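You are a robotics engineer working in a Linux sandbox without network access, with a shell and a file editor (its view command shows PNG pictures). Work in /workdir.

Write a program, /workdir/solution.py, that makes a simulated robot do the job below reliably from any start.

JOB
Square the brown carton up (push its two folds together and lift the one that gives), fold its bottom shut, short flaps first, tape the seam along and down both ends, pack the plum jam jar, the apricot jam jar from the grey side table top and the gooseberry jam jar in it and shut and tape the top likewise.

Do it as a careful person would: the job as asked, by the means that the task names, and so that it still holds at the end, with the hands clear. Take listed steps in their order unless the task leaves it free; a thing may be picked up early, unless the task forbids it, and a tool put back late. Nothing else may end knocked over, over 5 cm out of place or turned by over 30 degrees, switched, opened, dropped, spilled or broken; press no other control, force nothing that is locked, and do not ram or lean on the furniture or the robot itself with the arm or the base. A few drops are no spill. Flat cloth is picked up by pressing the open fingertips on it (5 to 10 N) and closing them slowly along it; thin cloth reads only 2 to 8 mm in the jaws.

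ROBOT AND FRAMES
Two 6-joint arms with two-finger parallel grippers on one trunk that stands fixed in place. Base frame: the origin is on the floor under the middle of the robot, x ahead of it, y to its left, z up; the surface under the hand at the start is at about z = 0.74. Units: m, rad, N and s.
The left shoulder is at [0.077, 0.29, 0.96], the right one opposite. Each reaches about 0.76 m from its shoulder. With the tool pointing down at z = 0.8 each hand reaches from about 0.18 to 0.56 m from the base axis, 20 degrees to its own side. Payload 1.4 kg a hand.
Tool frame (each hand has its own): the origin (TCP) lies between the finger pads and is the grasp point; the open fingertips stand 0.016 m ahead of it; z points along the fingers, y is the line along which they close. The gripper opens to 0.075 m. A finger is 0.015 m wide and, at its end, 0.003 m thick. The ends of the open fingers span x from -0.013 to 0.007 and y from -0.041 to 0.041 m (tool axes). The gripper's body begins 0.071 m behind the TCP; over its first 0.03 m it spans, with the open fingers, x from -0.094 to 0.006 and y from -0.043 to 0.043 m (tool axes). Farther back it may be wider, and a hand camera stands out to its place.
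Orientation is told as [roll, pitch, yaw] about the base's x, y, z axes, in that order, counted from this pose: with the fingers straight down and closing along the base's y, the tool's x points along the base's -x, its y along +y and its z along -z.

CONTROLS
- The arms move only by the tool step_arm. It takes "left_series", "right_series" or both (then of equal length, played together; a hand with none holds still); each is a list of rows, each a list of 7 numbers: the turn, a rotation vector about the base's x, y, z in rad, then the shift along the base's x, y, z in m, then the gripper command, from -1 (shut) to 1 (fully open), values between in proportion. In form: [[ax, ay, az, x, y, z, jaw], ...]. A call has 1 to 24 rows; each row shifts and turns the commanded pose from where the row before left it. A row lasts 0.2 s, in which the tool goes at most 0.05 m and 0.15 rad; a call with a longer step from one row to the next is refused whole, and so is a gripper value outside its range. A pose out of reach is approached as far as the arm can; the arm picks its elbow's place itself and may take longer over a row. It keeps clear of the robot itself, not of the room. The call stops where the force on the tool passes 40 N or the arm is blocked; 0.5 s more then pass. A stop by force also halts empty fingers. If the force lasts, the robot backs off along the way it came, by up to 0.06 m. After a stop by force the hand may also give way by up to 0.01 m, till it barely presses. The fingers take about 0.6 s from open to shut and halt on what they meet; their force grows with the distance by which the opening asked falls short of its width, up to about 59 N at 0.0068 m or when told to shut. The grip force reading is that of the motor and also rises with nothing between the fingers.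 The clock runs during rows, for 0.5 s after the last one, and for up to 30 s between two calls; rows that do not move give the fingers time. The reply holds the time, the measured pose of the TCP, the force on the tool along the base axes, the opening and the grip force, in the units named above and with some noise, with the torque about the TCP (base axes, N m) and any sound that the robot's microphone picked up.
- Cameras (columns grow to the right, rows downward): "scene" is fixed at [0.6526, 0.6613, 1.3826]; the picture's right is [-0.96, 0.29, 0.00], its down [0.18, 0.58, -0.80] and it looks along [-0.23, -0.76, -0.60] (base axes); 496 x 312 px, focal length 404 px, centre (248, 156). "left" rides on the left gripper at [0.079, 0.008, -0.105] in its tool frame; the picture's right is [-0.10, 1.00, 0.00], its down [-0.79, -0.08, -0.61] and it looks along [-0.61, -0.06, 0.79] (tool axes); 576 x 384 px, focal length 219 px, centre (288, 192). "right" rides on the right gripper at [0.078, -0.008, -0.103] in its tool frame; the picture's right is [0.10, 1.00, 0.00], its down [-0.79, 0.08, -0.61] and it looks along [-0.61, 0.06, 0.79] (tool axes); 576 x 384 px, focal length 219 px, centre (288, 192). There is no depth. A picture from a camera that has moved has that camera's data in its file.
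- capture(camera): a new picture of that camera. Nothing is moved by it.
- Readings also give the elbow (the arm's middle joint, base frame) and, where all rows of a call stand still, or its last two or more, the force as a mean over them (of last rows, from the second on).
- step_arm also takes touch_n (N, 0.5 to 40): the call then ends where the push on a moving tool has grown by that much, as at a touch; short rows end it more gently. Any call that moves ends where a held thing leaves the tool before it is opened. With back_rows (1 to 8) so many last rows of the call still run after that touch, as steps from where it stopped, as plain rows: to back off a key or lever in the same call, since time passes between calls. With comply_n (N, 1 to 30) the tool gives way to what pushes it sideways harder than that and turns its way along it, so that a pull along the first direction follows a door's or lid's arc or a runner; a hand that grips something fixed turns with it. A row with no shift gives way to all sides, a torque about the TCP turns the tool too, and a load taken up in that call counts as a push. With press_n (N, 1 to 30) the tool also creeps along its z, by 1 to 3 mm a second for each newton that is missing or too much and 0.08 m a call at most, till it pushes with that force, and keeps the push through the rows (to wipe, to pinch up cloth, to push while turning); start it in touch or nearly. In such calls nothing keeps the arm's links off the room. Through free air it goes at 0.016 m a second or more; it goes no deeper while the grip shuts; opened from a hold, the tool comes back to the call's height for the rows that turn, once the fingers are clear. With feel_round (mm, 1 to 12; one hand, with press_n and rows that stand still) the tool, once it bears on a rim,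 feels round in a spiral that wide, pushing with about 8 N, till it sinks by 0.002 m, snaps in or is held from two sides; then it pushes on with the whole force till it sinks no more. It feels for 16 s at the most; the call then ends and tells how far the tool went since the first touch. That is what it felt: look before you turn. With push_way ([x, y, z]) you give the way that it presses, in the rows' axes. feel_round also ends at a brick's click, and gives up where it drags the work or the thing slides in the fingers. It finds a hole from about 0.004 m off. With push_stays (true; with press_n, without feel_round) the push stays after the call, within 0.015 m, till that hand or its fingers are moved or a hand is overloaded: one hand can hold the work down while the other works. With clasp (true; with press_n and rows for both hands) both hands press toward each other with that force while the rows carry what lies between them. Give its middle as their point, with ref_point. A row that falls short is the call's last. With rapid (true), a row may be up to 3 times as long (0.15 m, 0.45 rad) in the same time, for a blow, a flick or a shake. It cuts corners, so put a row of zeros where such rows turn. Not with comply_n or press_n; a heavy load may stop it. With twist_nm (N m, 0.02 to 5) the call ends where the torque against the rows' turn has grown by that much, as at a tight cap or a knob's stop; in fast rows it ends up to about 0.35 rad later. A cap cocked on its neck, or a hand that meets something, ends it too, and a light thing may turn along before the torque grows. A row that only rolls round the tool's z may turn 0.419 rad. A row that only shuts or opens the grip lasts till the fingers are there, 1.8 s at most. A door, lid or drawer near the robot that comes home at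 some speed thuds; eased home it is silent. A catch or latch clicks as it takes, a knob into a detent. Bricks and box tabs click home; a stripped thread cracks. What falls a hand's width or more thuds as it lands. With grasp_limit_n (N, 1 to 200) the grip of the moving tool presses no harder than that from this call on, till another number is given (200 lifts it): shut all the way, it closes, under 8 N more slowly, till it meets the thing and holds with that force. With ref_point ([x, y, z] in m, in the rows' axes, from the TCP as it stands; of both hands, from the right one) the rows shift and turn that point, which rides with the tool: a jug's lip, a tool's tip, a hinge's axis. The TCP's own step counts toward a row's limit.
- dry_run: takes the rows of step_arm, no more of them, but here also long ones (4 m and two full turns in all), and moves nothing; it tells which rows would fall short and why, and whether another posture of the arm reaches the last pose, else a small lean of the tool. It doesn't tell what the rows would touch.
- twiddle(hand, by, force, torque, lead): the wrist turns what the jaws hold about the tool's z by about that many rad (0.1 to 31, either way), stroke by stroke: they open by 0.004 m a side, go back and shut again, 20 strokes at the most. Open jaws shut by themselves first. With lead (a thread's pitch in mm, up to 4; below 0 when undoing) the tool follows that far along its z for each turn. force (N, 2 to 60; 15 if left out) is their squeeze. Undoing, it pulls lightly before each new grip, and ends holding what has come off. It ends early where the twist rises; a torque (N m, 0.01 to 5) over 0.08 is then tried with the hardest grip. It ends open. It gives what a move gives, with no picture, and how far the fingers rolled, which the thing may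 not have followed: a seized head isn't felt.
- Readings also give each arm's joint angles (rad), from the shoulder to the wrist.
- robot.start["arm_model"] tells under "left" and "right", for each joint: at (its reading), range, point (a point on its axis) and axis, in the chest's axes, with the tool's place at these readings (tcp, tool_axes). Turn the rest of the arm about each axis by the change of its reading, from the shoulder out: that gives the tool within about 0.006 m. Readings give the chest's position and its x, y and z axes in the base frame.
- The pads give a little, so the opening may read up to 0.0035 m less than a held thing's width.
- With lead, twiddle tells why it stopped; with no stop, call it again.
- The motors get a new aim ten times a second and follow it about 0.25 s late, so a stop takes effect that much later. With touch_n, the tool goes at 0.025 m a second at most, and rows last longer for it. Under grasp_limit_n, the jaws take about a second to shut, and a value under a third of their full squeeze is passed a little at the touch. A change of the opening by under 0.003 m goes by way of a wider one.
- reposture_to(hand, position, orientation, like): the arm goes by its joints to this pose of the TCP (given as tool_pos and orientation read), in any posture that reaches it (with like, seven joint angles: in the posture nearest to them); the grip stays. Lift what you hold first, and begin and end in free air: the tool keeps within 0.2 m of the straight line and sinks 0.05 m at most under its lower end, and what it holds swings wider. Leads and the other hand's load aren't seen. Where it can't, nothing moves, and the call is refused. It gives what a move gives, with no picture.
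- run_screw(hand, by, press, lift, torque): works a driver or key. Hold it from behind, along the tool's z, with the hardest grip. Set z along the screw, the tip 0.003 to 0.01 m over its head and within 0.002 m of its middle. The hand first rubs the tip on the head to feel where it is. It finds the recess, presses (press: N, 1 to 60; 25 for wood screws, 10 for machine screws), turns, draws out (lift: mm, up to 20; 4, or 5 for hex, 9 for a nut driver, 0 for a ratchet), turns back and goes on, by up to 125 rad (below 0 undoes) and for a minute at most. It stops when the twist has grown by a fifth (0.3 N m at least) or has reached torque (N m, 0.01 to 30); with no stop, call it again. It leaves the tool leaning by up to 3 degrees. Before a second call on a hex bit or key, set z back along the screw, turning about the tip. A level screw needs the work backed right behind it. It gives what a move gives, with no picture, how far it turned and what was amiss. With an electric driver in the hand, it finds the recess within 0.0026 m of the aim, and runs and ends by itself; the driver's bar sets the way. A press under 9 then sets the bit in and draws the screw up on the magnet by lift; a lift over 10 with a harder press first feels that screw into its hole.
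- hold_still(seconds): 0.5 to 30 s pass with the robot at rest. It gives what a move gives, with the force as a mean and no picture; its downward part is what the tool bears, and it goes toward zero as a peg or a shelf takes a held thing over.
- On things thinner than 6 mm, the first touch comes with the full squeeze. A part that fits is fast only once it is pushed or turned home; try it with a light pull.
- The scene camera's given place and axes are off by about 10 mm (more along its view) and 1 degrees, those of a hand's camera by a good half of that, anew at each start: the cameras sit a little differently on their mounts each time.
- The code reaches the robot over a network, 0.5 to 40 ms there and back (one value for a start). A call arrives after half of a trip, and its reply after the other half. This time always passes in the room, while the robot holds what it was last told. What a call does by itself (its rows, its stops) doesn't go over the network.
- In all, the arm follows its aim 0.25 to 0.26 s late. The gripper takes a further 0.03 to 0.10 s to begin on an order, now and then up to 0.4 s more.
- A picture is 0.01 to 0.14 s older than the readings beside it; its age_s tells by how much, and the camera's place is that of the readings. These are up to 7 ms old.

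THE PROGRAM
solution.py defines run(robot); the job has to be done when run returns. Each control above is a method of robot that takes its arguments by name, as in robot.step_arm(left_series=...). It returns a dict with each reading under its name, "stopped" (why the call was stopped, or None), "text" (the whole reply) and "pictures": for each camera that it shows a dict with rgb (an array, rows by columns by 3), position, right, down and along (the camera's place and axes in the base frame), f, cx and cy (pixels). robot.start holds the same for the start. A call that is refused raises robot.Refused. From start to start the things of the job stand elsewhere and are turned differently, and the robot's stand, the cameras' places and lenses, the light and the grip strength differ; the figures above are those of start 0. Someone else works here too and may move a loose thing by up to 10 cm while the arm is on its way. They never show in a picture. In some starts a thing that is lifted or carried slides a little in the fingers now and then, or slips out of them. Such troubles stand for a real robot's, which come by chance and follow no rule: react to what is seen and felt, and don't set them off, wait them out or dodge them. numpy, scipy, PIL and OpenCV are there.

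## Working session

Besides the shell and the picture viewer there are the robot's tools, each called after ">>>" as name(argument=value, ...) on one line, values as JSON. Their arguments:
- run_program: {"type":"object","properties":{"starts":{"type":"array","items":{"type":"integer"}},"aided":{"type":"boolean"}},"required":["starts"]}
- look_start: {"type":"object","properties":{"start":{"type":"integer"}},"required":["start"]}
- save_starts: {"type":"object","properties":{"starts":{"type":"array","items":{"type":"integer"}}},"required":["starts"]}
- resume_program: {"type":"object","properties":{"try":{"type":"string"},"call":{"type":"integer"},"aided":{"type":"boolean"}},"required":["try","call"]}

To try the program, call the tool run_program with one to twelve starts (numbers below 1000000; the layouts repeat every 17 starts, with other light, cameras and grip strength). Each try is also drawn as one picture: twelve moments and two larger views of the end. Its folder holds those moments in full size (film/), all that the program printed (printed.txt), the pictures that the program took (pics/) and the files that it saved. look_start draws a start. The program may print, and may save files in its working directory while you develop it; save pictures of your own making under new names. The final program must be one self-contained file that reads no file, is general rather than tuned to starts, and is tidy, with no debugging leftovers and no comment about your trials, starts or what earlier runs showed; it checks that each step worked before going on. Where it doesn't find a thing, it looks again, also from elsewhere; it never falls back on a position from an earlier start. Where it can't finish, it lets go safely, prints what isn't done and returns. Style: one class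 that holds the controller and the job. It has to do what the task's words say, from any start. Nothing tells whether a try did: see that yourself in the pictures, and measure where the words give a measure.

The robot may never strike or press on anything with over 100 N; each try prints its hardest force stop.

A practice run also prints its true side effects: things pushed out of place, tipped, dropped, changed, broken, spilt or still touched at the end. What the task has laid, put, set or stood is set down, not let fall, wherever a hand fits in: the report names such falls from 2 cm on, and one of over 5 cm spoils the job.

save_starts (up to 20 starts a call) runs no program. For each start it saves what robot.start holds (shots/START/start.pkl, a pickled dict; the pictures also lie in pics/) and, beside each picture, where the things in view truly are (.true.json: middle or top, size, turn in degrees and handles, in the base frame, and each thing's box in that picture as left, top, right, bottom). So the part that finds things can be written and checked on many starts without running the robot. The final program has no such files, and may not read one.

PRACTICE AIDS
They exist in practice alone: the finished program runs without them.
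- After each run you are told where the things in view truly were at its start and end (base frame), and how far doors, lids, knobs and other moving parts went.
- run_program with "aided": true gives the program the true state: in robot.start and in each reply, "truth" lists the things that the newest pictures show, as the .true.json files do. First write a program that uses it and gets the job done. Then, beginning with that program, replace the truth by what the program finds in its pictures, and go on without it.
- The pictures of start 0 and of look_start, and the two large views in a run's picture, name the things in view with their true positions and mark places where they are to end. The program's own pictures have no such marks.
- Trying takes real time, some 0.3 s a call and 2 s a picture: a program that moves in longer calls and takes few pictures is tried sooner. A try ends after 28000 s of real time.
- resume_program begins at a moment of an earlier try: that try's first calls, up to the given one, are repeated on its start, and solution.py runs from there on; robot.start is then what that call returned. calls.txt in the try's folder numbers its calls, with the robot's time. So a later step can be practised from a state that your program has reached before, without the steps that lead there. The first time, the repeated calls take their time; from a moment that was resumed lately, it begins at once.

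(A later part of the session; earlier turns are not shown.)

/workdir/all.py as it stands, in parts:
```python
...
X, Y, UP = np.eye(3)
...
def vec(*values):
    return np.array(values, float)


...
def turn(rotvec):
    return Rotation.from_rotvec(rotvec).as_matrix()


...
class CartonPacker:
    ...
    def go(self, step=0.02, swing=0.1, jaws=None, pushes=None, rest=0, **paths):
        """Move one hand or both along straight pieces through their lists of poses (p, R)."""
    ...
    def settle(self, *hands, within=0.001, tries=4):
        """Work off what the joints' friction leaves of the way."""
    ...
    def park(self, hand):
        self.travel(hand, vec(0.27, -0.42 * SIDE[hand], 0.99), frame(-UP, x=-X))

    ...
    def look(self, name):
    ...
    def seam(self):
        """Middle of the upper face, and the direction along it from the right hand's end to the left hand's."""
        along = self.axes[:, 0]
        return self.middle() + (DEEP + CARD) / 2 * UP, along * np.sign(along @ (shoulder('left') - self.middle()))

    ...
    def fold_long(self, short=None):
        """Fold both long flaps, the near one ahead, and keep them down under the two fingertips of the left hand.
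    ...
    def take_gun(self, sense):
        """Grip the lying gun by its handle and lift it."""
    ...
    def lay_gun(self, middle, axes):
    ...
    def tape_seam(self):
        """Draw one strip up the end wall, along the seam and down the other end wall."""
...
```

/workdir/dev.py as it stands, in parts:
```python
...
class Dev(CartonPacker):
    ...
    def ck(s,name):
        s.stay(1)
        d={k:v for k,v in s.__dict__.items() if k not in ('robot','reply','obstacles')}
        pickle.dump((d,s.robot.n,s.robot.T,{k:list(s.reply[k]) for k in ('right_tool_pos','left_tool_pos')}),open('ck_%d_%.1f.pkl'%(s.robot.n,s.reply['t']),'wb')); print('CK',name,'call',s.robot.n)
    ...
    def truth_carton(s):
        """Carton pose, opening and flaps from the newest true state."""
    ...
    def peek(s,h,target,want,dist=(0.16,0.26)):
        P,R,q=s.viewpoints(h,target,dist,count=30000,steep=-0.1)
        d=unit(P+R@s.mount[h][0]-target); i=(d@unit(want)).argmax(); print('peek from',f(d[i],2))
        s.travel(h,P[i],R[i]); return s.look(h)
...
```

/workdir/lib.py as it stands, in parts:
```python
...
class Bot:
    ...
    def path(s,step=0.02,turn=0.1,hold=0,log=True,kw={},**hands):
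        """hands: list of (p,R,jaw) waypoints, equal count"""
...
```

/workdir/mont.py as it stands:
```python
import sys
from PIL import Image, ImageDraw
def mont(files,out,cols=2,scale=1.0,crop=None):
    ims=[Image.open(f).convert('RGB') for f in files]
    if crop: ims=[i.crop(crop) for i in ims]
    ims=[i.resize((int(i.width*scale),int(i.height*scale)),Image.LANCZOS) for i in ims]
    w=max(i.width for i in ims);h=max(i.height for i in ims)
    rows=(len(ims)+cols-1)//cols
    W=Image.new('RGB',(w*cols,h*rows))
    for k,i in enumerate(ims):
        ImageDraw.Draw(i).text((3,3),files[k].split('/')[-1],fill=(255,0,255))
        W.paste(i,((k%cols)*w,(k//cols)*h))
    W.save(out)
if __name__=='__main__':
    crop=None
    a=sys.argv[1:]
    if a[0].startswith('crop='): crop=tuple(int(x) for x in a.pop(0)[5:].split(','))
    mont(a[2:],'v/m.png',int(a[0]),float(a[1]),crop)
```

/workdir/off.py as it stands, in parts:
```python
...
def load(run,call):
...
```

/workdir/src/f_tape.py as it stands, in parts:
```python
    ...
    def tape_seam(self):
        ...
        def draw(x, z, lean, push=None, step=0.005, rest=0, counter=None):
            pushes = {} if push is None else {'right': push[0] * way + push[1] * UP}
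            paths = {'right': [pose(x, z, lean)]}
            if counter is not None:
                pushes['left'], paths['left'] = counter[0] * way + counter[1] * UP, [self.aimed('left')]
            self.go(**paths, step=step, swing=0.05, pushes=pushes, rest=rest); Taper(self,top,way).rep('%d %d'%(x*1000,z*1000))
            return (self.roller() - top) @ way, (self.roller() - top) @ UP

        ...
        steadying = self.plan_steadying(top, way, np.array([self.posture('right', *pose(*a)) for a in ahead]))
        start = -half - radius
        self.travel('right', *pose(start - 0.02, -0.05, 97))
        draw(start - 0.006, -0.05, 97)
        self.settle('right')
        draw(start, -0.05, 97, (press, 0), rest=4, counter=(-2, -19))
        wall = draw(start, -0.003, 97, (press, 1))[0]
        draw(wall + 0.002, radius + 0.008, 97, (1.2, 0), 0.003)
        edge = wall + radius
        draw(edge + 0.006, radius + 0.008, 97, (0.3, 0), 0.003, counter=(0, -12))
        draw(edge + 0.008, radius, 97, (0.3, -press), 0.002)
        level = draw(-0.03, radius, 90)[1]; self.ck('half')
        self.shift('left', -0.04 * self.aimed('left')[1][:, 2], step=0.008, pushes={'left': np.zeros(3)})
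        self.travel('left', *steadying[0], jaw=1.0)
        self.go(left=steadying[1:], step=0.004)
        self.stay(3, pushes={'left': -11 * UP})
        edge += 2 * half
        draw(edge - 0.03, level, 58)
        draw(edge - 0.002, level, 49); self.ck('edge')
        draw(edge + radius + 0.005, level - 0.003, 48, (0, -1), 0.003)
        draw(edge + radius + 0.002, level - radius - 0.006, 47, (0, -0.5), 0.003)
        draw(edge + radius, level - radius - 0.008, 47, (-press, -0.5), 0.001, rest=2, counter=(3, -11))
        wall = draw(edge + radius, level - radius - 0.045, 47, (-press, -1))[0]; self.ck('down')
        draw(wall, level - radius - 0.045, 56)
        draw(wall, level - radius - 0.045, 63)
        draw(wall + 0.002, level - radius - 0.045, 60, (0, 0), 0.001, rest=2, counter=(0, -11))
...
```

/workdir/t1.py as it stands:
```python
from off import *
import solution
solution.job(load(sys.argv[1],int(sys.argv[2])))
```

>>> resume_program(try="036_start2", call=80, aided=true)

```text
start 2: the program crashed; ended at 217 s after 14 calls; force stops 0; side effects: none; picture: runs/052_start2/film.png
truly, at the start (base frame, m): plum jam jar middle [0.383, 0.275, 0.771], turned 109.0 degrees; brown carton inside top [0.395, 0.121, 0.813], turned -103.0 degrees; apricot jam jar middle [0.593, 0.385, 0.771], turned 123.0 degrees; gooseberry jam jar middle [0.34, 0.402, 0.771], turned 23.0 degrees; brown carton back bottom flap middle [0.323, -0.006, 0.751], turned to 0.0 degrees (shut 90.0, open 0.0); brown carton right bottom flap middle [0.32, -0.036, 0.744], turned to -0.0 degrees (shut 90.0, open 0.0); brown carton back wall middle [0.404, -0.025, 0.751], turned to 178.0 degrees (shut 90.0, open 0.0); brown carton right wall middle [0.398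, -0.055, 0.744], turned to 2.0 degrees (shut 90.0, open 0.0); brown carton front bottom flap middle [0.355, 0.13, 0.742], turned to 0.0 degrees (shut 90.0, open 0.0); brown carton left bottom flap middle [0.365, 0.158, 0.748], turned to 0.0 degrees (shut 90.0, open 0.0); brown carton back top flap middle [0.486, -0.044, 0.751], turned to 0.0 degrees (shut 90.0, open 0.0); brown carton right top flap middle [0.475, -0.073, 0.744], turned to -0.0 degrees (shut 90.0, open 0.0); brown carton left wall middle [0.443, 0.14, 0.748], turned to 2.0 degrees (shut 90.0, open 0.0); brown carton front top flap middle [0.518, 0.092, 0.742], turned to 0.0 degrees (shut 90.0, open 0.0); brown carton left top flap middle [0.521, 0.122, 0.748], turned to 0.0 degrees (shut 90.0, open 0.0); red tape gun middle [0.439, -0.239, 0.769], turned 8.0 degrees
truly, at the end (base frame, m): brown carton middle [0.441, 0.115, 0.742], turned -103.0 degrees; plum jam jar middle [0.389, 0.307, 0.771], turned 109.0 degrees; brown carton inside top [0.4, 0.124, 0.814], turned -103.0 degrees; apricot jam jar middle [0.593, 0.385, 0.771], turned 123.0 degrees; gooseberry jam jar middle [0.34, 0.402, 0.771], turned 23.0 degrees; dish cloth middle [0.07, 0.719, 0.915], its own corners [[0.038, 0.695, 0.901], [0.091, 0.643, 0.903], [0.173, 0.76, 0.901], [-0.041, 0.786, 0.901]], 39% lying open; brown carton back bottom flap middle [0.358, 0.128, 0.886], turned to -0.7 degrees (shut 90.0, open 0.0); brown carton right bottom flap middle [0.339, 0.031, 0.813], turned to 0.0 degrees (shut 90.0, open 0.0); brown carton back wall middle [0.44, 0.109, 0.885], turned to 92.3 degrees (shut 90.0, open 0.0); brown carton right wall middle [0.417, 0.013, 0.814], turned to 87.7 degrees (shut 90.0, open 0.0); brown carton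 left bottom flap middle [0.385, 0.228, 0.814], turned to 1.3 degrees (shut 90.0, open 0.0); brown carton front bottom flap middle [0.359, 0.133, 0.742], turned to -0.0 degrees (shut 90.0, open 0.0); brown carton back top flap middle [0.521, 0.09, 0.885], turned to 0.0 degrees (shut 90.0, open 0.0); brown carton right top flap middle [0.495, -0.005, 0.813], turned to 0.0 degrees (shut 90.0, open 0.0); brown carton left wall middle [0.463, 0.211, 0.814], turned to 87.7 degrees (shut 90.0, open 0.0)
truly, parts that move: brown carton back bottom flap turns from 90 (shut) to 0 (open) degrees: 0 at the start, -0.7 to 0 on the way, -0.7 at the end; brown carton right bottom flap turns from 90 (shut) to 0 (open) degrees: -0 at the start, -0 to -0 on the way, 0 at the end; brown carton back wall turns from 90 (shut) to 0 (open) degrees: 178 at the start, 47.8 to 178 on the way, 92.3 at the end; brown carton right wall turns from 90 (shut) to 0 (open) degrees: 2 at the start, 2 to 132.2 on the way, 87.7 at the end; brown carton front bottom flap turns from 90 (shut) to 0 (open) degrees: 0 at the start, -0.1 to 0.2 on the way, -0 at the end; brown carton left bottom flap turns from 90 (shut) to 0 (open) degrees: 0 at the start, 0 to 3.8 on the way, 1.3 at the end; brown carton back top flap turns from 90 (shut) to 0 (open) degrees: 0 at the start, 0 to 0 on the way, 0 at the end; brown carton right top flap turns from 90 (shut) to 0 (open) degrees: -0 at the start, -0 to -0 on the way, 0 at the end
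     gun (375,-310,769) -89.0 0 [[0.356, -0.216, 0.769]] 
carry 0.49999999999999967 0.30000000000000004 1 0.0 -1.8382443461875226
   [94] right hand out of reach, approached as far as the arm can: row 19 (row 19: the arm would meet the robot's body; short by 0.031 m and 0.07 rad)
      gaps right {} (1.74,-0.30,2.38,0.00,2.56,-0.51)
Traceback (most recent call last):
  File "solution.py", line 15, in run
    def run(robot): job(Dev(robot))
                    ~~~^^^^^^^^^^^^
  File "solution.py", line 5, in job
    s.carry_carton(('back','bottom'),vec(0.47,-0.08),np.radians(150)); s.park('right'); s.look('scene'); s.truth_carton(); s.truth_obstacles(); s.ck('station')
    ~~~~~~~~~~~~~~^^^^^^^^^^^^^^^^^^^^^^^^^^^^^^^^^^^^^^^^^^^^^^^^^^^
  File "/workdir/all.py", line 833, in carry_carton
    self.travel(hand, *path[0], jaw=0.5)
    ~~~~~~~~~~~^^^^^^^^^^^^^^^^^^^^^^^^^
  File "/workdir/all.py", line 582, in travel
    self.play({hand: track}, {hand: jaw})
    ~~~~~~~~~^^^^^^^^^^^^^^^^^^^^^^^^^^^^
  File "/workdir/all.py", line 429, in play
    self.send(goals)
    ~~~~~~~~~^^^^^^^
  File "/workdir/dev.py", line 30, in send
    try: super().send(goals)
         ~~~~~~~~~~~~^^^^^^^
  File "/workdir/all.py", line 450, in send
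    raise (Slipped if slipped else Unfinished)(f'a move was cut short: {why}')
dev.Unfinished: a move was cut short: out of reach
```

```bash
cd /workdir; cat lay.py | cut -c1-200; ls v; cat body.py | head -30 | cut -c1-200
```

```text
from model import *
import glob
def truth(s):
    T={}
    for c in ('left','right','scene'):
        for t in json.load(open(f'shots/{s}/pics/000_{c}.true.json'))['things']: T[t['name'].replace('brown carton ','')]=t
    return T
if __name__=='__main__':
  ims=[]
  for s in range(17):
    T=truth(s); im=np.full((330,360,3),255,np.uint8); S=260
    def px(p): return (int(190-p[1]*S),int(290-p[0]*S))
    def rect(c,yaw,lo,hi,col,t=1):
        R=rot(UP,np.radians(yaw))[:2,:2]; cv2.polylines(im,[np.array([px(np.array(c[:2])+R@A(a,b)) for a,b in (lo,(hi[0],lo[1]),hi,(lo[0],hi[1]))])],True,col,t,cv2.LINE_AA)
    rect((0,0),0,(-0.06,-0.415),(0.165,0.415),(0,0,0))
    for y in (-.3,.3): cv2.circle(im,px((0.06,y)),int(0.5*S),(200,200,200),1); cv2.circle(im,px((0.06,y)),int(0.06*S),(0,0,0),1)
    t=T['inside']; a=t['yaw']+180; v=A(np.sin(np.radians(a)),-np.cos(np.radians(a))); F=A(*t['top'][:2])+0.042*v
    rect(F,a,(-0.24,-0.118),(0.1,0.118),(160,100,0)); rect(F,a,(-0.1,-0.048),(0.1,0.048),(160,100,0))
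    if 'carton leaflet' in T:
        l=T['carton leaflet']; rect(l['centre'],l['yaw']+180,(-0.21,-0.0965),(0.21,0.0965),(0,0,255)); rect(l['centre'],l['yaw']+180,(-0.44,-0.12),(0.9,0.48),(0,160,0))
    if 'red tape gun' in T:
        g=T['red tape gun']; rect(g['centre'],g['yaw'],(-0.153,-0.029),(0,-0.007),(255,0,0)); rect(g['centre'],g['yaw'],(0.08,-0.062),(0.154,-0.02),(255,0,0)); cv2.circle(im,px(A(*g['centre'][:2])+rot
    for n,col in (('plum',(128,0,128)),('apricot',(255,140,0)),('gooseberry',(0,160,0))):
        if n+' jam jar' in T: cv2.circle(im,px(T[n+' jam jar']['centre']),7,col,-1)
    cv2.putText(im,str(s),(3,20),0,0.7,(0,0,0),2); ims.append(im)
    print(s,'F',f(F,3),'a',a,'gun',T.get('red tape gun',{}).get('centre'),T.get('red tape gun',{}).get('yaw'),'leaf',T.get('carton leaflet',{}).get('centre'),T.get('carton leaflet',{}).get('yaw'))
  save(ims,5)
a.png
a40.png
all_scene.png
b.png
cal.pkl
fit_0left.png
fit_0right.png
fit_8left.png
fit_8right.png
fits.pkl
guard.pkl
m.png
s0_left.png
s0_right.png
s0_scene.png
from lib import *
def hand_spheres(h,w=0.075):
    S=[]
    for sy in (-1,1):
        y=sy*w/2
        for x,z,t in ((-0.003,-0.02,0.005),(-0.018,-0.02,0.005),(-0.004,-0.06,0.009),(-0.035,-0.05,0.009),(-0.06,-0.064,0.009),(-0.082,-0.07,0.009)):
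            S.append((x,y+sy*t,z,max(t,0.005)))
        for x in (-0.005,-0.044,-0.083): S.append((x,sy*0.034,-0.086,0.013))
    for z in (-0.11,-0.14,-0.166): S.append((-0.044,0,z,0.031))
    S.append((0.079,-0.008*SIDE[h],-0.104,0.018)); S.append((0.04,0,-0.12,0.008))
    return np.array(S)
def boxdist(P,lo,hi):
    d=np.maximum(np.array(lo)-P,P-np.array(hi)); return np.linalg.norm(np.maximum(d,0),axis=-1)+np.minimum(d.max(-1),0)
def cyldist(P,c,r,z0,z1):
    d=np.stack([np.linalg.norm(P[...,:2]-np.asarray(c)[:2],axis=-1)-r,np.maximum(z0-P[...,2],P[...,2]-z1)],-1); return np.linalg.norm(np.maximum(d,0),axis=-1)+np.minimum(d.max(-1),0)
def yawM(a): return rot(UP,a)
class World:
    def __init__(s,b):
        s.b=b; s.extra=[]
    def dist(s,P,gun=True):
        T=s.b.T; D={'table':P[:,2]-0.74+0.004,'beam':boxdist(P,(-0.06,-0.415,0.82),(0.165,0.415,0.86))-0.012}
        for y in (-0.3,0.3): D['sh%+.1f'%y]=cyldist(P,(0.06,y),0.06,0.86,1.0)
        for n,t in T.items():
            if 'jar' in n: D[n]=cyldist(P,t['centre'],0.026,0.7,t['centre'][2]+0.031)
        if 'red tape gun' in T and gun:
            t=T['red tape gun']; Q=(P-A(*t['centre'][:2],0.74))@yawM(np.radians(t['yaw']))
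            D['gun']=np.minimum.reduce([cyldist(Q,(0.035,0.007),0.055,0,0.058),boxdist(Q,(-0.153,-0.03,0),(0,-0.006,0.048)),boxdist(Q,(0.08,-0.062,0),(0.154,-0.02,0.056))])
        if 'carton leaflet' in T:
            t=T['carton leaflet']; Q=(P-A(*t['centre'][:2],0.74))@yawM(np.radians(t['yaw']))
            D['leaf']=np.maximum.reduce([np.abs(Q[:,0])-0.21,Q[:,2]-0.265,-(Q[:,1]+0.0965)*0.855+Q[:,2]*0.519])
```

View /workdir/runs/052_start2/film.png

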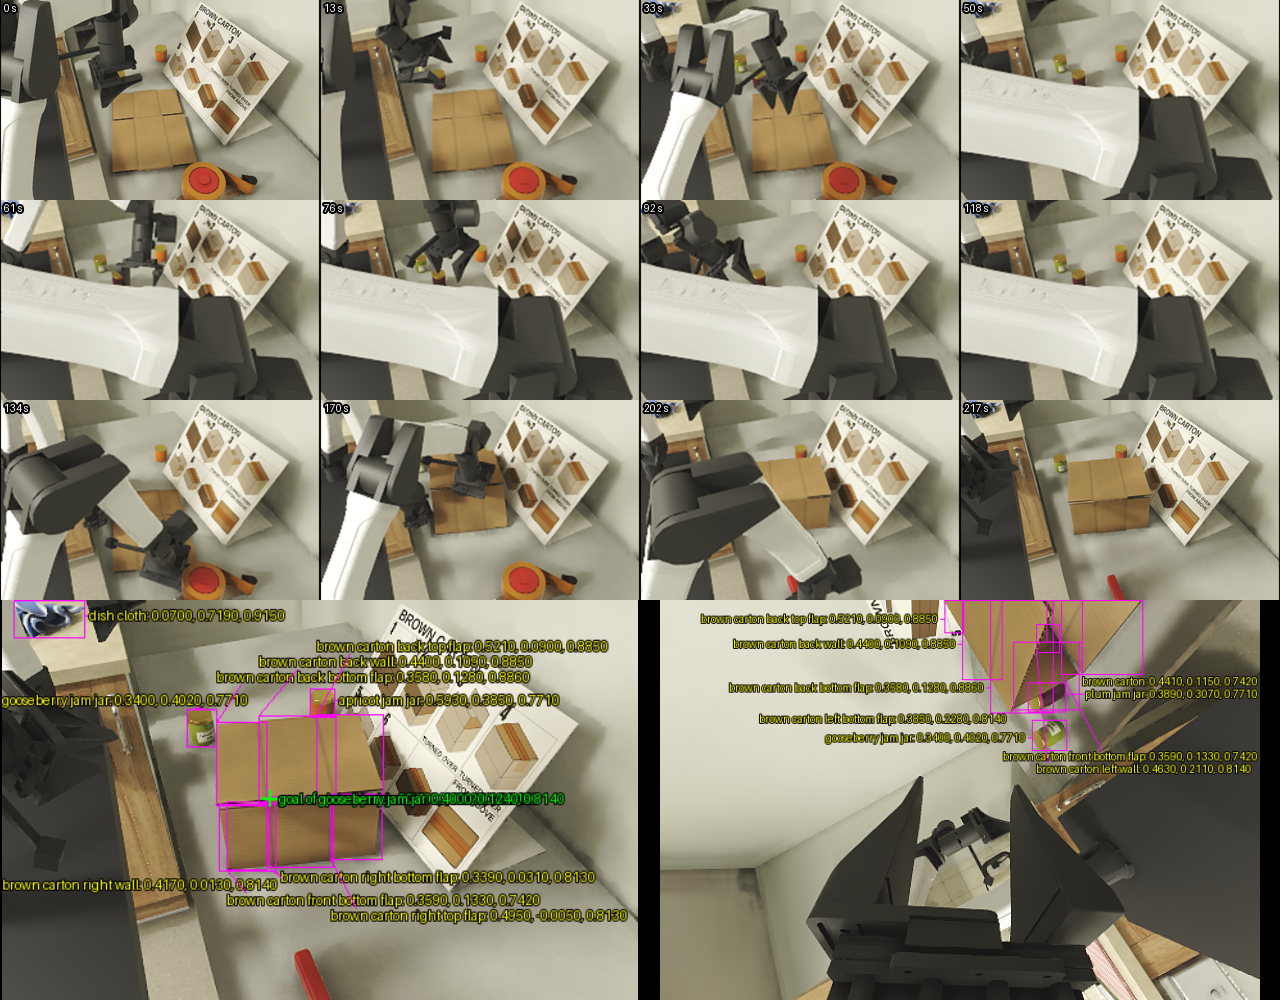

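```bash
cd /workdir; python3 lay.py | cut -c1-130; ls -t v | head -2; python3 - <<'E'
import pickle,numpy as np
g=pickle.load(open('/workdir/v/guard.pkl','rb')); print(type(g), len(g)); print(str(g)[:600])
E
```

```text
0 F (0.425,-0.120) a 45.0 gun [0.247, -0.416, 0.769] -40.0 leaf [0.632, -0.392, 0.873] -135.0
1 F (0.440,-0.167) a 47.0 gun [0.233, -0.456, 0.769] -39.0 leaf [0.632, -0.462, 0.873] -135.0
2 F (0.436,0.112) a 77.0 gun [0.439, -0.239, 0.769] 8.0 leaf None None
3 F (0.428,-0.301) a 45.0 gun [0.237, -0.617, 0.769] -39.0 leaf [0.597, -0.568, 0.873] -135.0
4 F (0.370,-0.051) a 48.0 gun [0.198, -0.443, 0.769] -40.0 leaf [0.54, -0.363, 0.873] -136.0
5 F (0.315,-0.321) a 47.0 gun [0.11, -0.567, 0.769] -39.0 leaf [0.508, -0.559, 0.873] -134.0
6 F (0.257,-0.168) a 47.0 gun [0.116, -0.524, 0.769] -40.0 leaf [0.445, -0.421, 0.873] -133.0
7 F (0.357,-0.159) a 45.0 gun [0.166, -0.475, 0.769] -39.0 leaf [0.526, -0.427, 0.873] -135.0
8 F (0.428,-0.230) a 45.0 gun [0.237, -0.546, 0.769] -39.0 leaf [0.597, -0.498, 0.873] -135.0
9 F (0.463,-0.195) a 45.0 gun [0.272, -0.511, 0.769] -39.0 leaf [0.632, -0.462, 0.873] -135.0
10 F (0.428,-0.301) a 45.0 gun [0.237, -0.617, 0.769] -39.0 leaf [0.597, -0.568, 0.873] -135.0
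11 F (0.444,-0.139) a 22.0 gun [0.257, -0.435, 0.769] -45.0 leaf [0.67, -0.292, 0.873] -131.0
12 F (0.334,-0.173) a 32.0 gun [0.127, -0.445, 0.769] -39.0 leaf [0.529, -0.408, 0.873] -134.0
13 F (0.412,-0.287) a 27.0 gun [0.221, -0.568, 0.769] -31.0 leaf [0.597, -0.568, 0.873] -135.0
14 F (0.428,-0.230) a 45.0 gun [0.237, -0.546, 0.769] -39.0 leaf [0.597, -0.498, 0.873] -135.0
15 F (0.428,-0.142) a 39.0 gun [0.139, -0.442, 0.769] -50.0 leaf [0.526, -0.427, 0.873] -135.0
16 F (0.416,-0.264) a 39.0 gun [0.32, -0.722, 0.769] -40.0 leaf [0.563, -0.512, 0.873] -131.0
m.png
guard.pkl
<class 'list'> 233
[((array([0.48802371, 0.07747151, 0.90810263]), array([[-0.97263858, -0.23083583, -0.02624912],
       [-0.03374269,  0.25214875, -0.96710002],
       [ 0.22986002, -0.93975307, -0.25303862]])), (array([0.45729442, 0.15018046, 0.8957702 ]), array([[ 0.33431867, -0.91790549,  0.21373005],
       [-0.816356  , -0.16871894,  0.55235568],
       [-0.47095   , -0.35914263, -0.80574355]])), 1.0, -1.0, 1, array([ 0.09227054,  0.80656085, -0.5839056 ])), ((array([ 0.48195494, -0.04996639,  0.95702719]), array([[-0.47178286, -0.8812442 , -0.02880281],
       [-0.62978386,  0.35966375, -0.68848694],
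   
```

View /workdir/v/m.png

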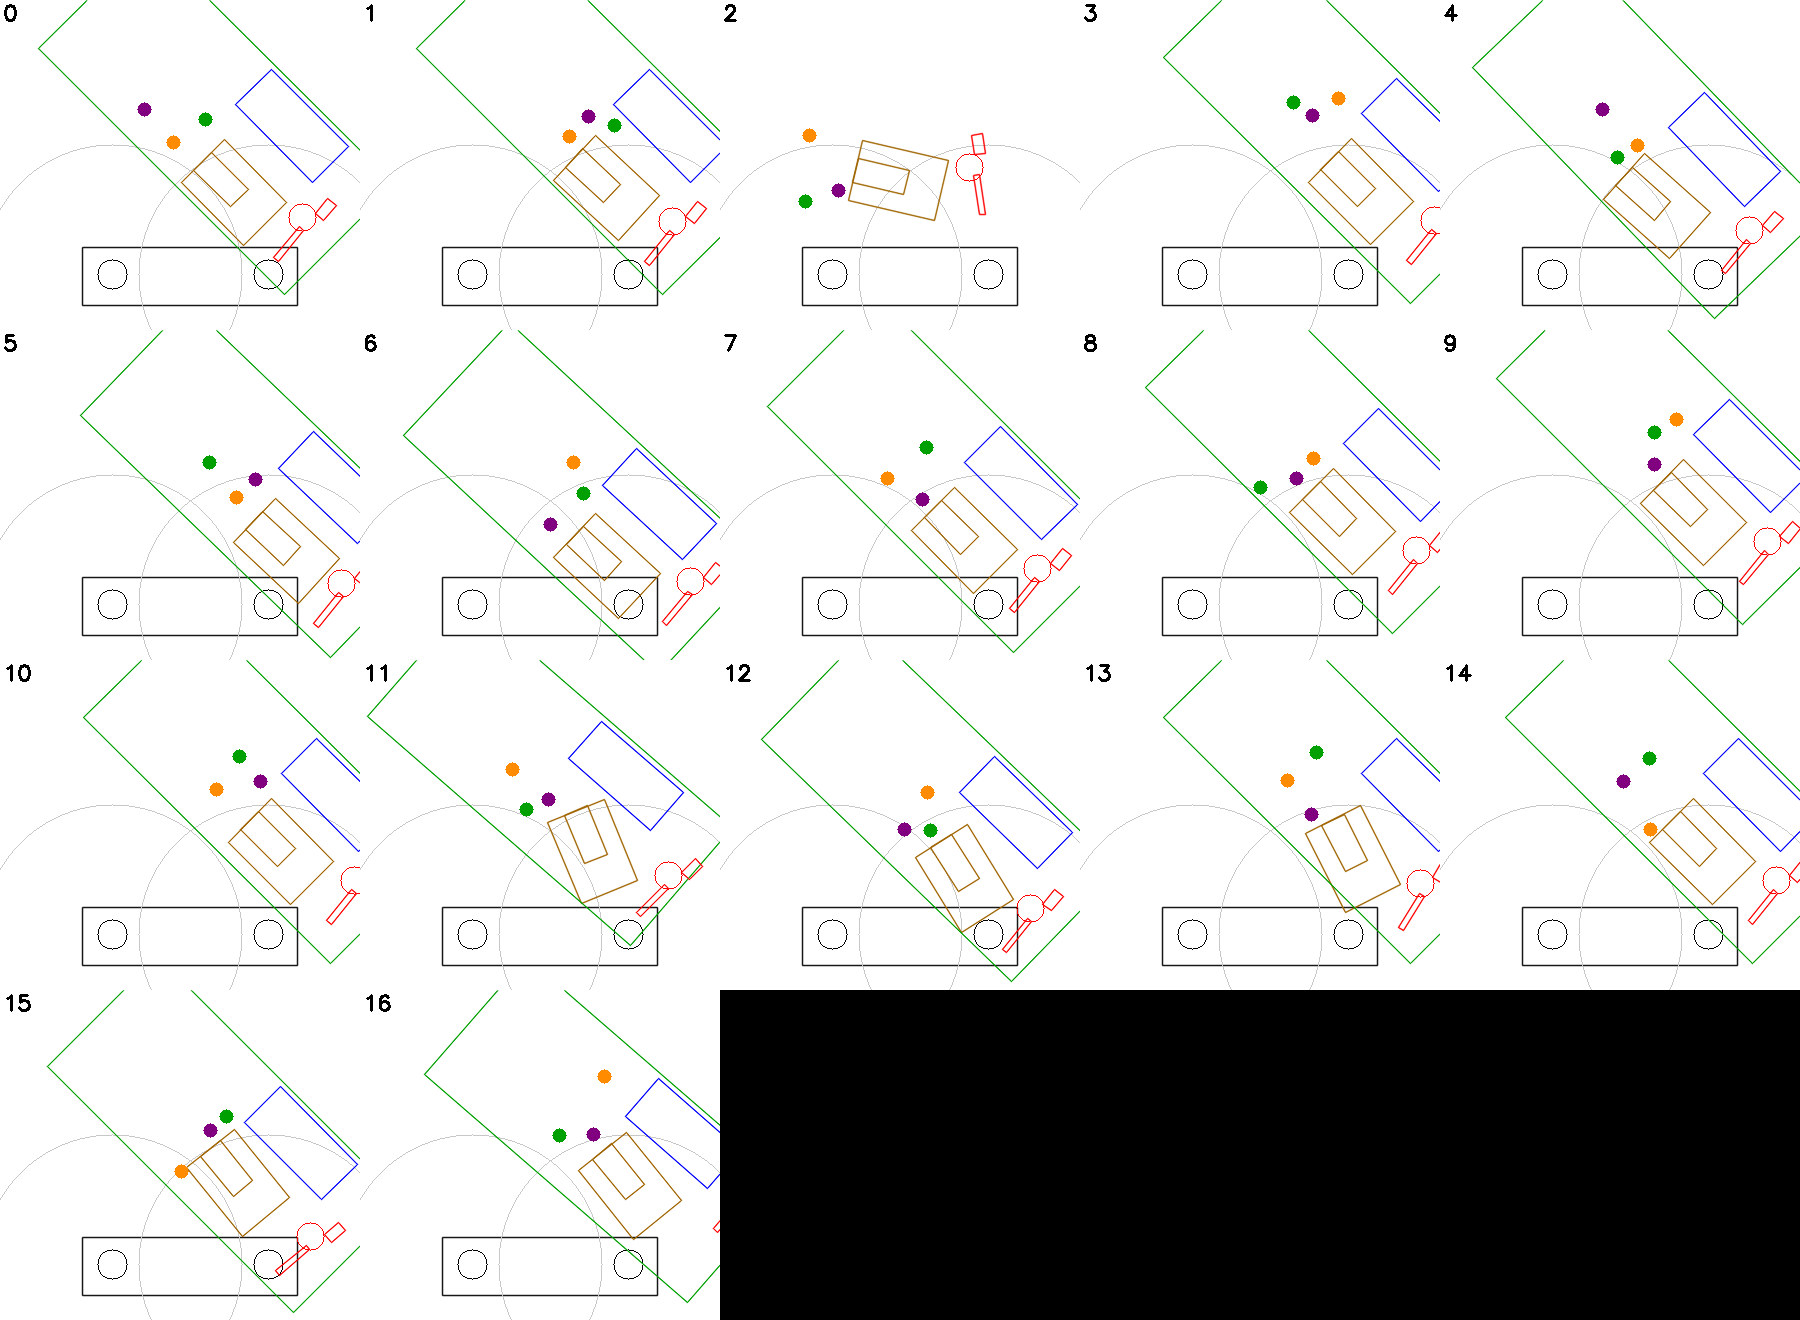

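```bash
cd /workdir; cat > solution.py <<'E'
import sys; sys.path.insert(0,'/workdir')
from dev import *
def job(s):
    s.fold_long(); s.ck('long')
    s.take_gun(1); s.look('scene'); s.truth_carton(); s.ck('ready')
    assert min(s.flaps['front','bottom'],s.flaps['back','bottom'])>1.4
    s.tape_seam(); s.look('scene'); s.truth_carton(); s.ck('taped')
    s.lay_gun(vec(0.36,-0.315,0.769),turn(-np.pi/2*UP)); s.park('right'); top,way=s.seam(); ac=np.cross(way,UP)
    s.peek('left',top+0.07*way,way*0.7+0.7*UP,(0.15,0.22)); s.park('left')
    s.peek('right',top-0.09*way,-way*0.7+0.5*UP-0.4*ac,(0.15,0.22)); s.look('scene'); s.truth_carton(); s.ck('seen')
def run(robot): job(Dev(robot))
E
python3 t1.py 050 244 | tail -5
```

```text
stroke left ('back', 'bottom') (0.0,0.8,-1.0)
stroke right ('front', 'bottom') (0.5,0.0,1.0)
steep 0.45024649011632734
steady (0.300,1.100,-1.571,0.075,0.083)
```

>>> resume_program(try="050_start2", call=244, aided=true)

```text
start 2: the program crashed; ended at 570 s after 71 calls; force stops 0; side effects: jam tape gun is still touched; picture: runs/053_start2/film.png
truly, at the start (base frame, m): plum jam jar middle [0.383, 0.275, 0.771], turned 109.0 degrees; brown carton inside top [0.395, 0.121, 0.813], turned -103.0 degrees; apricot jam jar middle [0.593, 0.385, 0.771], turned 123.0 degrees; gooseberry jam jar middle [0.34, 0.402, 0.771], turned 23.0 degrees; brown carton back bottom flap middle [0.323, -0.006, 0.751], turned to 0.0 degrees (shut 90.0, open 0.0); brown carton right bottom flap middle [0.32, -0.036, 0.744], turned to -0.0 degrees (shut 90.0, open 0.0); brown carton back wall middle [0.404, -0.025, 0.751], turned to 178.0 degrees (shut 90.0, open 0.0); brown carton right wall middle [0.398, -0.055, 0.744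], turned to 2.0 degrees (shut 90.0, open 0.0); brown carton front bottom flap middle [0.355, 0.13, 0.742], turned to 0.0 degrees (shut 90.0, open 0.0); brown carton left bottom flap middle [0.365, 0.158, 0.748], turned to 0.0 degrees (shut 90.0, open 0.0); brown carton back top flap middle [0.486, -0.044, 0.751], turned to 0.0 degrees (shut 90.0, open 0.0); brown carton right top flap middle [0.475, -0.073, 0.744], turned to -0.0 degrees (shut 90.0, open 0.0); brown carton left wall middle [0.443, 0.14, 0.748], turned to 2.0 degrees (shut 90.0, open 0.0); brown carton front top flap middle [0.518, 0.092, 0.742], turned to 0.0 degrees (shut 90.0, open 0.0); brown carton left top flap middle [0.521, 0.122, 0.748], turned to 0.0 degrees (shut 90.0, open 0.0); red tape gun middle [0.439, -0.239, 0.769], turned 8.0 degrees
truly, at the end (base frame, m): brown carton middle [0.441, -0.141, 0.859], turned -26.0 degrees; brown carton inside top [0.473, -0.076, 0.901], turned -26.0 degrees; gooseberry jam jar middle [0.34, 0.402, 0.771], turned 23.0 degrees; red tape gun middle [0.299, -0.002, 0.995], turned -35.0 degrees; brown carton left bottom flap middle [0.415, -0.049, 0.901], turned to 93.2 degrees (shut 90.0, open 0.0); brown carton left wall middle [0.383, -0.032, 0.859], turned to 88.1 degrees (shut 90.0, open 0.0); brown carton back wall middle [0.508, -0.014, 0.859], turned to 91.9 degrees (shut 90.0, open 0.0); brown carton back bottom flap middle [0.493, -0.046, 0.907], turned to 90.2 degrees (shut 90.0, open 0.0); brown carton left top flap middle [0.384, -0.033, 0.779], turned to 1.2 degrees (shut 90.0, open 0.0); brown carton back top flap middle [0.508, -0.014, 0.775], turned to -0.4 degrees (shut 90.0, open 0.0); brown carton front bottom flap middle [0.457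, -0.109, 0.907], turned to 90.4 degrees (shut 90.0, open 0.0); brown carton right bottom flap middle [0.535, -0.105, 0.903], turned to 91.1 degrees (shut 90.0, open 0.0); brown carton front top flap middle [0.441, -0.14, 0.775], turned to 1.8 degrees (shut 90.0, open 0.0); brown carton right wall middle [0.566, -0.122, 0.859], turned to 88.1 degrees (shut 90.0, open 0.0); brown carton right top flap middle [0.565, -0.122, 0.779], turned to 1.0 degrees (shut 90.0, open 0.0); carton leaflet middle [0.682, 0.099, 0.873], turned -85.0 degrees
truly, parts that move: brown carton back bottom flap turns from 90 (shut) to 0 (open) degrees: 0 at the start, -5.5 to 90.2 on the way, 90.2 at the end; brown carton right bottom flap turns from 90 (shut) to 0 (open) degrees: -0 at the start, -0 to 91.4 on the way, 91.1 at the end; brown carton back wall turns from 90 (shut) to 0 (open) degrees: 178 at the start, 91.9 to 178 on the way, 91.9 at the end; brown carton right wall turns from 90 (shut) to 0 (open) degrees: 2 at the start, 2 to 88.1 on the way, 88.1 at the end; brown carton front bottom flap turns from 90 (shut) to 0 (open) degrees: 0 at the start, 0 to 90.5 on the way, 90.4 at the end; brown carton left bottom flap turns from 90 (shut) to 0 (open) degrees: 0 at the start, 0 to 93.2 on the way, 93.2 at the end; brown carton back top flap turns from 90 (shut) to 0 (open) degrees: 0 at the start, -1.6 to 1.3 on the way, -0.4 at the end; brown carton right top flap turns from 90 (shut) to 0 (open) degrees: -0 at the start, -0 to 1 on the way, 1 at the end
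   [301] heard: rip, rip
[301] -116 -3 roller (-110.3,-1.1,-2.1) a 98 F (5.4,1.3,1.6) left (63,-13,2) (-2.4,0.8,-19.8)
   [302] heard: rip
[302] -108 20 roller (-90.1,2.1,16.6) a 100 F (-0.2,0.8,1.5) left (63,-14,2) (-2.4,0.8,-19.9)
[303] -92 20 roller (-88.2,-0.3,18.3) a 98 F (-0.1,0.8,0.9) left (63,-13,3) (-0.7,0.9,-13.1)
[304] -90 12 roller (-87.1,-1.2,12.7) a 98 F (-0.1,0.4,-6.6) left (63,-13,3) (-0.7,0.9,-13.1)
   [305] heard: rip, rip
[305] -30 12 roller (-31.0,-0.4,13.0) a 90 F (0.5,0.7,-5.1) left (63,-13,3) (-0.6,0.9,-13.0)
CK half call 306
   [310] heard: rip
   [311] heard: rip, rip, rip
   [312] heard: rip, rip, rip
[312] 79 12 roller (79.6,1.1,12.3) a 58 F (0.3,-1.2,-6.5) left (79,-68,-36) (0.6,-0.6,-10.3)
   [313] heard: rip
[313] 107 12 roller (125.8,40.2,-44.0) a 53 F (-0.5,-1.7,-2.5) left (79,-68,-36) (0.6,-0.6,-10.3)
CK edge call 314
   [315] STOP stopped in row 8 (right hand): the arm was blocked; the commanded pose is now the measured one
      gaps right {'carton': 18} (1.11,-0.42,2.63,-0.51,1.56,-0.64)
Traceback (most recent call last):
  File "solution.py", line 11, in run
    def run(robot): job(Dev(robot))
                    ~~~^^^^^^^^^^^^
  File "solution.py", line 7, in job
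    s.tape_seam(); s.look('scene'); s.truth_carton(); s.ck('taped')
    ~~~~~~~~~~~^^
  File "/workdir/all.py", line 1118, in tape_seam
    draw(edge + radius + 0.005, level - 0.003, 48, (0, -1), 0.003)
    ~~~~^^^^^^^^^^^^^^^^^^^^^^^^^^^^^^^^^^^^^^^^^^^^^^^^^^^^^^^^^^
  File "/workdir/all.py", line 1095, in draw
    self.go(**paths, step=step, swing=0.05, pushes=pushes, rest=rest); Taper(self,top,way).rep('%d %d'%(x*1000,z*1000))
    ~~~~~~~^^^^^^^^^^^^^^^^^^^^^^^^^^^^^^^^^^^^^^^^^^^^^^^^^^^^^^^^^^
  File "/workdir/all.py", line 469, in go
    self.play(tracks, jaws, pushes)
    ~~~~~~~~~^^^^^^^^^^^^^^^^^^^^^^
  File "/workdir/all.py", line 429, in play
    self.send(goals)
    ~~~~~~~~~^^^^^^^
  File "/workdir/dev.py", line 30, in send
    try: super().send(goals)
         ~~~~~~~~~~~~^^^^^^^
  File "/workdir/all.py", line 450, in send
    raise (Slipped if slipped else Unfinished)(f'a move was cut short: {why}')
dev.Unfinished: a move was cut short: stopped in row 8 (right hand): the arm was blocked; the commanded pose is now the measured one
```

```bash
cd /workdir; cat runs/053_start2/log.txt; head -14 runs/053_start2/printed.txt
```

```text
    1 l 0>3(0.3,0.0,1.1) r 0>0(0.0,0.1,1.0)
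    2 l 6>5(0.8,0.5,2.9) r 6>8(-0.1,0.3,3.6)
    3 l 12>12(1.4,-1.3,4.9) r 12>11(0.1,0.2,4.4)
    4 l 18>17(1.5,-1.0,6.7) r 18>14(0.1,-0.8,6.7)
    5 l 25>24(1.5,-0.1,8.0) r 25>23(0.0,0.0,7.9)
    6 l 33>32(2.3,-1.4,9.5) r 33>33(0.0,0.4,7.7)
    7 l 40>51(-0.4,1.8,7.8) r 42>43(-0.1,2.0,6.5)
    8 l 42>52(-0.4,1.3,6.1) r 50>49(-0.1,2.0,6.2)
    9 l 42>51(-0.2,0.9,4.8) r 58>58(-0.2,1.6,6.1)
    10 l 43>51(-0.3,0.8,3.7) r 66>67(-0.1,0.9,4.7)
    11 l 48>51(0.7,0.1,4.4) r 77>75(-0.2,2.2,5.3)
    12 l 55>54(1.5,-0.2,5.8) r 88>90(-0.1,2.4,4.5)
    13 l 62>62(0.9,0.2,6.9)
    14 l 69>74(-0.5,1.2,6.0)
    15 l 76>81(0.9,1.1,5.8)
    16 l 83>88(0.9,1.4,6.2)
stroke left ('back', 'bottom') (0.0,0.8,-1.0)
stroke right ('front', 'bottom') (0.5,0.0,1.0)
     bb:1 fb:8 lb:93 lw:87 rb:86 | F (0,0,0) -27.0 90 
     bb:26 fb:33 ft:1 lb:93 lw:87 rb:87 | F (-2,0,-1) -26.0 90 
     bb:50 fb:67 lb:93 lw:88 rb:88 | F (-2,0,-1) -26.0 90 
     bb:76 fb:90 ft:2 lb:93 lw:88 | F (-2,0,-2) -26.0 90 
[275] |l tip(65.8,-53.2,82.3) e(5.7,2.5,6.4) r3 F(-2.6,15.3,-1.2) w26.0 |r tip(37.2,-48.5,55.2) e(0.2,3.0,-0.7) r1 F(0.2,6.9,0.8) w0.0
     bb:89 fb:90 ft:2 lb:93 lw:88 | F (-2,0,-2) -26.0 90 
steep 0.45024649011632734
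[279] |l tip(62.0,-52.1,82.6) e(1.8,3.6,6.7) r2 F(-0.1,12.9,-0.9) w25.9
     bb:89 bt:-1 fb:90 ft:3 lb:93 lw:88 | F (-2,0,-3) -26.0 90 
CK long call 282
     truth 11 res 0.8 moved (0,-3,0) (-0.1,0.0,2.1) open 88.1 fb:90 rb:91 bb:89 lb:93 ft:3
CK ready call 292
```

```bash
cd /workdir; grep -A4 "^steady" runs/053_start2/printed.txt; python3 - <<'E'
p='src/f_tape.py'; s=open(p).read()
a=s.index("        edge += 2 * half\n")
s=s[:a]+'''        x = draw(half - 0.022, level, 54)[0]
        x = draw(2 * half - 0.032 - x, level, 50)[0]; self.ck('edge')
        draw(x, level, 50, (0, -0.5), rest=2)
        draw(half + radius + 0.004, level, 48, (0, 0), 0.003)
        draw(half + radius + 0.004, -0.012, 47, (0, 0), 0.003)
        self.settle('right', within=0.002)
        draw(half + radius - 0.003, -0.014, 47, (-press, -0.5), 0.001, rest=2, counter=(3, -11))
        wall = draw(half + radius - 0.003, -0.055, 47, (-press, -1))[0]; self.ck('down')
        draw(wall, -0.055, 56)
        draw(wall, -0.055, 63)
        draw(wall + 0.002, -0.055, 60, (0, 0), 0.001, rest=2, counter=(0, -11))
        draw(wall + 0.05, -0.045, 60)
        self.go(left=steadying[1::-1], step=0.006, pushes={'left': np.zeros(3)})
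'''
s=s.replace('''        edge = wall + radius
''','''        edge = wall + radius - 0.004
''')
open(p,'w').write(s)
E
cat > solution.py <<'E'
import sys; sys.path.insert(0,'/workdir')
from dev import *
def job(s):
    s.tape_seam(); s.look('scene'); s.truth_carton(); s.ck('taped')
    s.lay_gun(vec(0.36,-0.315,0.769),turn(-np.pi/2*UP)); s.park('right'); top,way=s.seam(); ac=np.cross(way,UP)
    s.peek('left',top+0.07*way,way*0.7+0.7*UP,(0.15,0.22)); s.park('left')
    s.peek('right',top-0.09*way,-way*0.7+0.5*UP-0.4*ac,(0.15,0.22)); s.look('scene'); s.truth_carton(); s.ck('seen')
def run(robot): job(Dev(robot))
E
python3 t1.py 053 292 | tail -5
```

```text
steady (0.300,1.100,-1.571,0.075,0.083)
[295] -122 -50 roller (-120.2,-0.2,-53.0) a 98 F (-0.1,0.8,0.8) left (63,-13,3) (-0.1,0.8,-13.0)
[300] -116 -50 roller (-110.7,-1.0,-51.5) a 98 F (5.5,1.1,0.2) left (63,-13,2) (-2.4,0.8,-20.0)
   [301] heard: rip, rip
[301] -116 -3 roller (-110.3,-1.1,-2.1) a 98 F (5.4,1.3,1.6) left (63,-13,2) (-2.4,0.8,-19.8)
steady (0.300,1.100,-1.571,0.075,0.083)
```

>>> resume_program(try="053_start2", call=292, aided=true)

```text
start 2: the program ran to its end; ended at 632 s after 53 calls; force stops 0; side effects: none; picture: runs/054_start2/film.png
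truly, at the start (base frame, m): plum jam jar middle [0.383, 0.275, 0.771], turned 109.0 degrees; brown carton inside top [0.395, 0.121, 0.813], turned -103.0 degrees; apricot jam jar middle [0.593, 0.385, 0.771], turned 123.0 degrees; gooseberry jam jar middle [0.34, 0.402, 0.771], turned 23.0 degrees; brown carton back bottom flap middle [0.323, -0.006, 0.751], turned to 0.0 degrees (shut 90.0, open 0.0); brown carton right bottom flap middle [0.32, -0.036, 0.744], turned to -0.0 degrees (shut 90.0, open 0.0); brown carton back wall middle [0.404, -0.025, 0.751], turned to 178.0 degrees (shut 90.0, open 0.0); brown carton right wall middle [0.398, -0.055, 0.744], turned to 2.0 degrees (shut 90.0, open 0.0); brown carton front bottom flap middle [0.355, 0.13, 0.742], turned to 0.0 degrees (shut 90.0, open 0.0); brown carton left bottom flap middle [0.365, 0.158, 0.748], turned to 0.0 degrees (shut 90.0, open 0.0); brown carton back top flap middle [0.486, -0.044, 0.751], turned to 0.0 degrees (shut 90.0, open 0.0); brown carton right top flap middle [0.475, -0.073, 0.744], turned to -0.0 degrees (shut 90.0, open 0.0); brown carton left wall middle [0.443, 0.14, 0.748], turned to 2.0 degrees (shut 90.0, open 0.0); brown carton front top flap middle [0.518, 0.092, 0.742], turned to 0.0 degrees (shut 90.0, open 0.0); brown carton left top flap middle [0.521, 0.122, 0.748], turned to 0.0 degrees (shut 90.0, open 0.0); red tape gun middle [0.439, -0.239, 0.769], turned 8.0 degrees
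truly, at the end (base frame, m): brown carton middle [0.447, -0.141, 0.859], turned -24.0 degrees; plum jam jar middle [0.389, 0.307, 0.771], turned 109.0 degrees; brown carton inside top [0.476, -0.075, 0.901], turned -24.0 degrees; apricot jam jar middle [0.593, 0.385, 0.771], turned 123.0 degrees; gooseberry jam jar middle [0.34, 0.402, 0.771], turned 23.0 degrees; brown carton right bottom flap middle [0.539, -0.102, 0.903], turned to 90.3 degrees (shut 90.0, open 0.0); brown carton right wall middle [0.571, -0.118, 0.859], turned to 88.1 degrees (shut 90.0, open 0.0); brown carton back bottom flap middle [0.495, -0.044, 0.907], turned to 90.3 degrees (shut 90.0, open 0.0); brown carton front bottom flap middle [0.461, -0.108, 0.907], turned to 90.4 degrees (shut 90.0, open 0.0); brown carton back wall middle [0.509, -0.011, 0.859], turned to 91.9 degrees (shut 90.0, open 0.0); brown carton left bottom flap middle [0.417, -0.05, 0.901], turned to 93.1 degrees (shut 90.0, open 0.0); brown carton right top flap middle [0.57, -0.117, 0.779], turned to 1.5 degrees (shut 90.0, open 0.0); brown carton left wall middle [0.385, -0.034, 0.859], turned to 88.1 degrees (shut 90.0, open 0.0); brown carton back top flap middle [0.51, -0.011, 0.775], turned to -0.7 degrees (shut 90.0, open 0.0); brown carton front top flap middle [0.447, -0.14, 0.775], turned to 1.3 degrees (shut 90.0, open 0.0); brown carton left top flap middle [0.386, -0.034, 0.779], turned to 1.1 degrees (shut 90.0, open 0.0)
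truly, parts that move: brown carton back bottom flap turns from 90 (shut) to 0 (open) degrees: 0 at the start, -5.5 to 90.4 on the way, 90.3 at the end; brown carton right bottom flap turns from 90 (shut) to 0 (open) degrees: -0 at the start, -0 to 90.3 on the way, 90.3 at the end; brown carton back wall turns from 90 (shut) to 0 (open) degrees: 178 at the start, 91.9 to 178 on the way, 91.9 at the end; brown carton right wall turns from 90 (shut) to 0 (open) degrees: 2 at the start, 2 to 88.1 on the way, 88.1 at the end; brown carton front bottom flap turns from 90 (shut) to 0 (open) degrees: 0 at the start, 0 to 90.5 on the way, 90.4 at the end; brown carton left bottom flap turns from 90 (shut) to 0 (open) degrees: 0 at the start, 0 to 93.2 on the way, 93.1 at the end; brown carton back top flap turns from 90 (shut) to 0 (open) degrees: 0 at the start, -1.6 to 1.3 on the way, -0.7 at the end; brown carton right top flap turns from 90 (shut) to 0 (open) degrees: -0 at the start, -0 to 1.5 on the way, 1.5 at the end
steady (0.300,1.100,-1.571,0.075,0.083)
[295] -122 -50 roller (-119.6,0.1,-50.9) a 98 F (-0.2,0.5,0.6) left (63,-13,3) (-0.1,0.8,-13.0)
[300] -116 -50 roller (-110.3,-0.4,-50.1) a 98 F (5.6,0.5,0.0) left (63,-13,2) (-2.4,0.7,-19.8)
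   [301] heard: rip, rip
[301] -116 -3 roller (-110.1,-1.2,-3.1) a 98 F (5.4,0.9,1.0) left (63,-14,2) (-2.4,0.8,-19.8)
   [302] heard: rip
[302] -108 20 roller (-90.8,1.9,15.7) a 100 F (-0.2,0.4,1.0) left (63,-14,1) (-2.2,0.7,-19.5)
[303] -96 20 roller (-91.4,-0.1,18.6) a 98 F (-0.2,0.4,0.9) left (63,-13,3) (-0.5,0.7,-12.6)
[304] -94 12 roller (-89.4,-2.2,10.9) a 98 F (-0.4,0.6,-7.5) left (63,-13,3) (-0.4,0.7,-12.5)
   [305] heard: rip, rip
[305] -30 12 roller (-32.6,0.2,11.7) a 90 F (0.6,0.1,-5.2) left (63,-13,3) (-0.3,0.7,-12.4)
CK half call 306
   [311] heard: rip, rip, rip
   [312] heard: rip, rip, rip, rip
[312] 82 11 roller (79.1,2.4,11.3) a 54 F (0.7,0.0,-5.6) left (80,-67,-36) (0.3,-0.6,-10.2)
   [313] heard: rip
[313] 96 11 roller (94.2,2.2,11.3) a 50 F (0.3,-1.0,-6.5) left (80,-67,-36) (0.3,-0.7,-10.2)
CK edge call 314
[315] 94 11 roller (90.3,-1.9,15.2) a 49 F (1.9,2.6,0.9) left (80,-67,-36) (0.3,-0.7,-10.2)
[316] 120 11 roller (120.9,-0.3,12.8) a 48 F (-0.2,-0.4,-0.2) left (80,-67,-36) (0.3,-0.7,-10.3)
[317] 120 -12 roller (120.5,0.2,-12.6) a 47 F (0.0,-0.3,-0.2) left (80,-67,-36) (0.3,-0.7,-10.3)
   [318] heard: rip, rip
[318] 113 -14 roller (104.9,4.8,-14.5) a 46 F (-4.1,1.3,0.7) left (81,-66,-36) (3.4,-0.8,-10.9)
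   [319] heard: rip
[319] 113 -55 roller (105.0,9.7,-61.5) a 46 F (-3.9,1.3,0.7) left (81,-66,-36) (3.5,-0.8,-10.8)
CK down call 320
   [321] heard: snap
[321] 105 -55 roller (105.9,-0.4,-52.2) a 55 F (-4.9,2.4,0.9) left (80,-67,-36) (3.4,-0.7,-10.8)
[322] 105 -55 roller (107.9,-5.4,-45.9) a 63 F (-6.5,-0.3,-1.6) left (80,-67,-36) (3.3,-0.7,-10.8)
[323] 107 -55 roller (111.6,-3.6,-48.4) a 60 F (-1.6,-3.5,-2.8) left (79,-67,-36) (0.6,-0.7,-10.8)
[324] 155 -45 roller (154.3,-0.1,-42.0) a 60 F (0.3,0.4,0.6) left (79,-67,-36) (0.6,-0.7,-10.8)
     truth 11 res 0.9 moved (6,1,0) (0.0,-0.1,2.2) open 88.1 fb:90 rb:90 bb:90 lb:93
CK taped call 327
peek from (-0.63,0.32,0.70)
peek from (0.26,-0.80,0.54)
     truth 12 res 0.8 moved (0,0,0) (0.1,0.1,0.0) open 88.1 fb:90 rb:90 bb:90 lb:93
CK seen call 345
```

```bash
cd /workdir; ls runs/054_start2/pics/*.png; python3 mont.py 2 1.4 $(ls runs/054_start2/pics/*.png | tail -4)
```

```text
runs/054_start2/pics/380_scene.png
runs/054_start2/pics/392_left.png
runs/054_start2/pics/398_right.png
runs/054_start2/pics/399_scene.png
```

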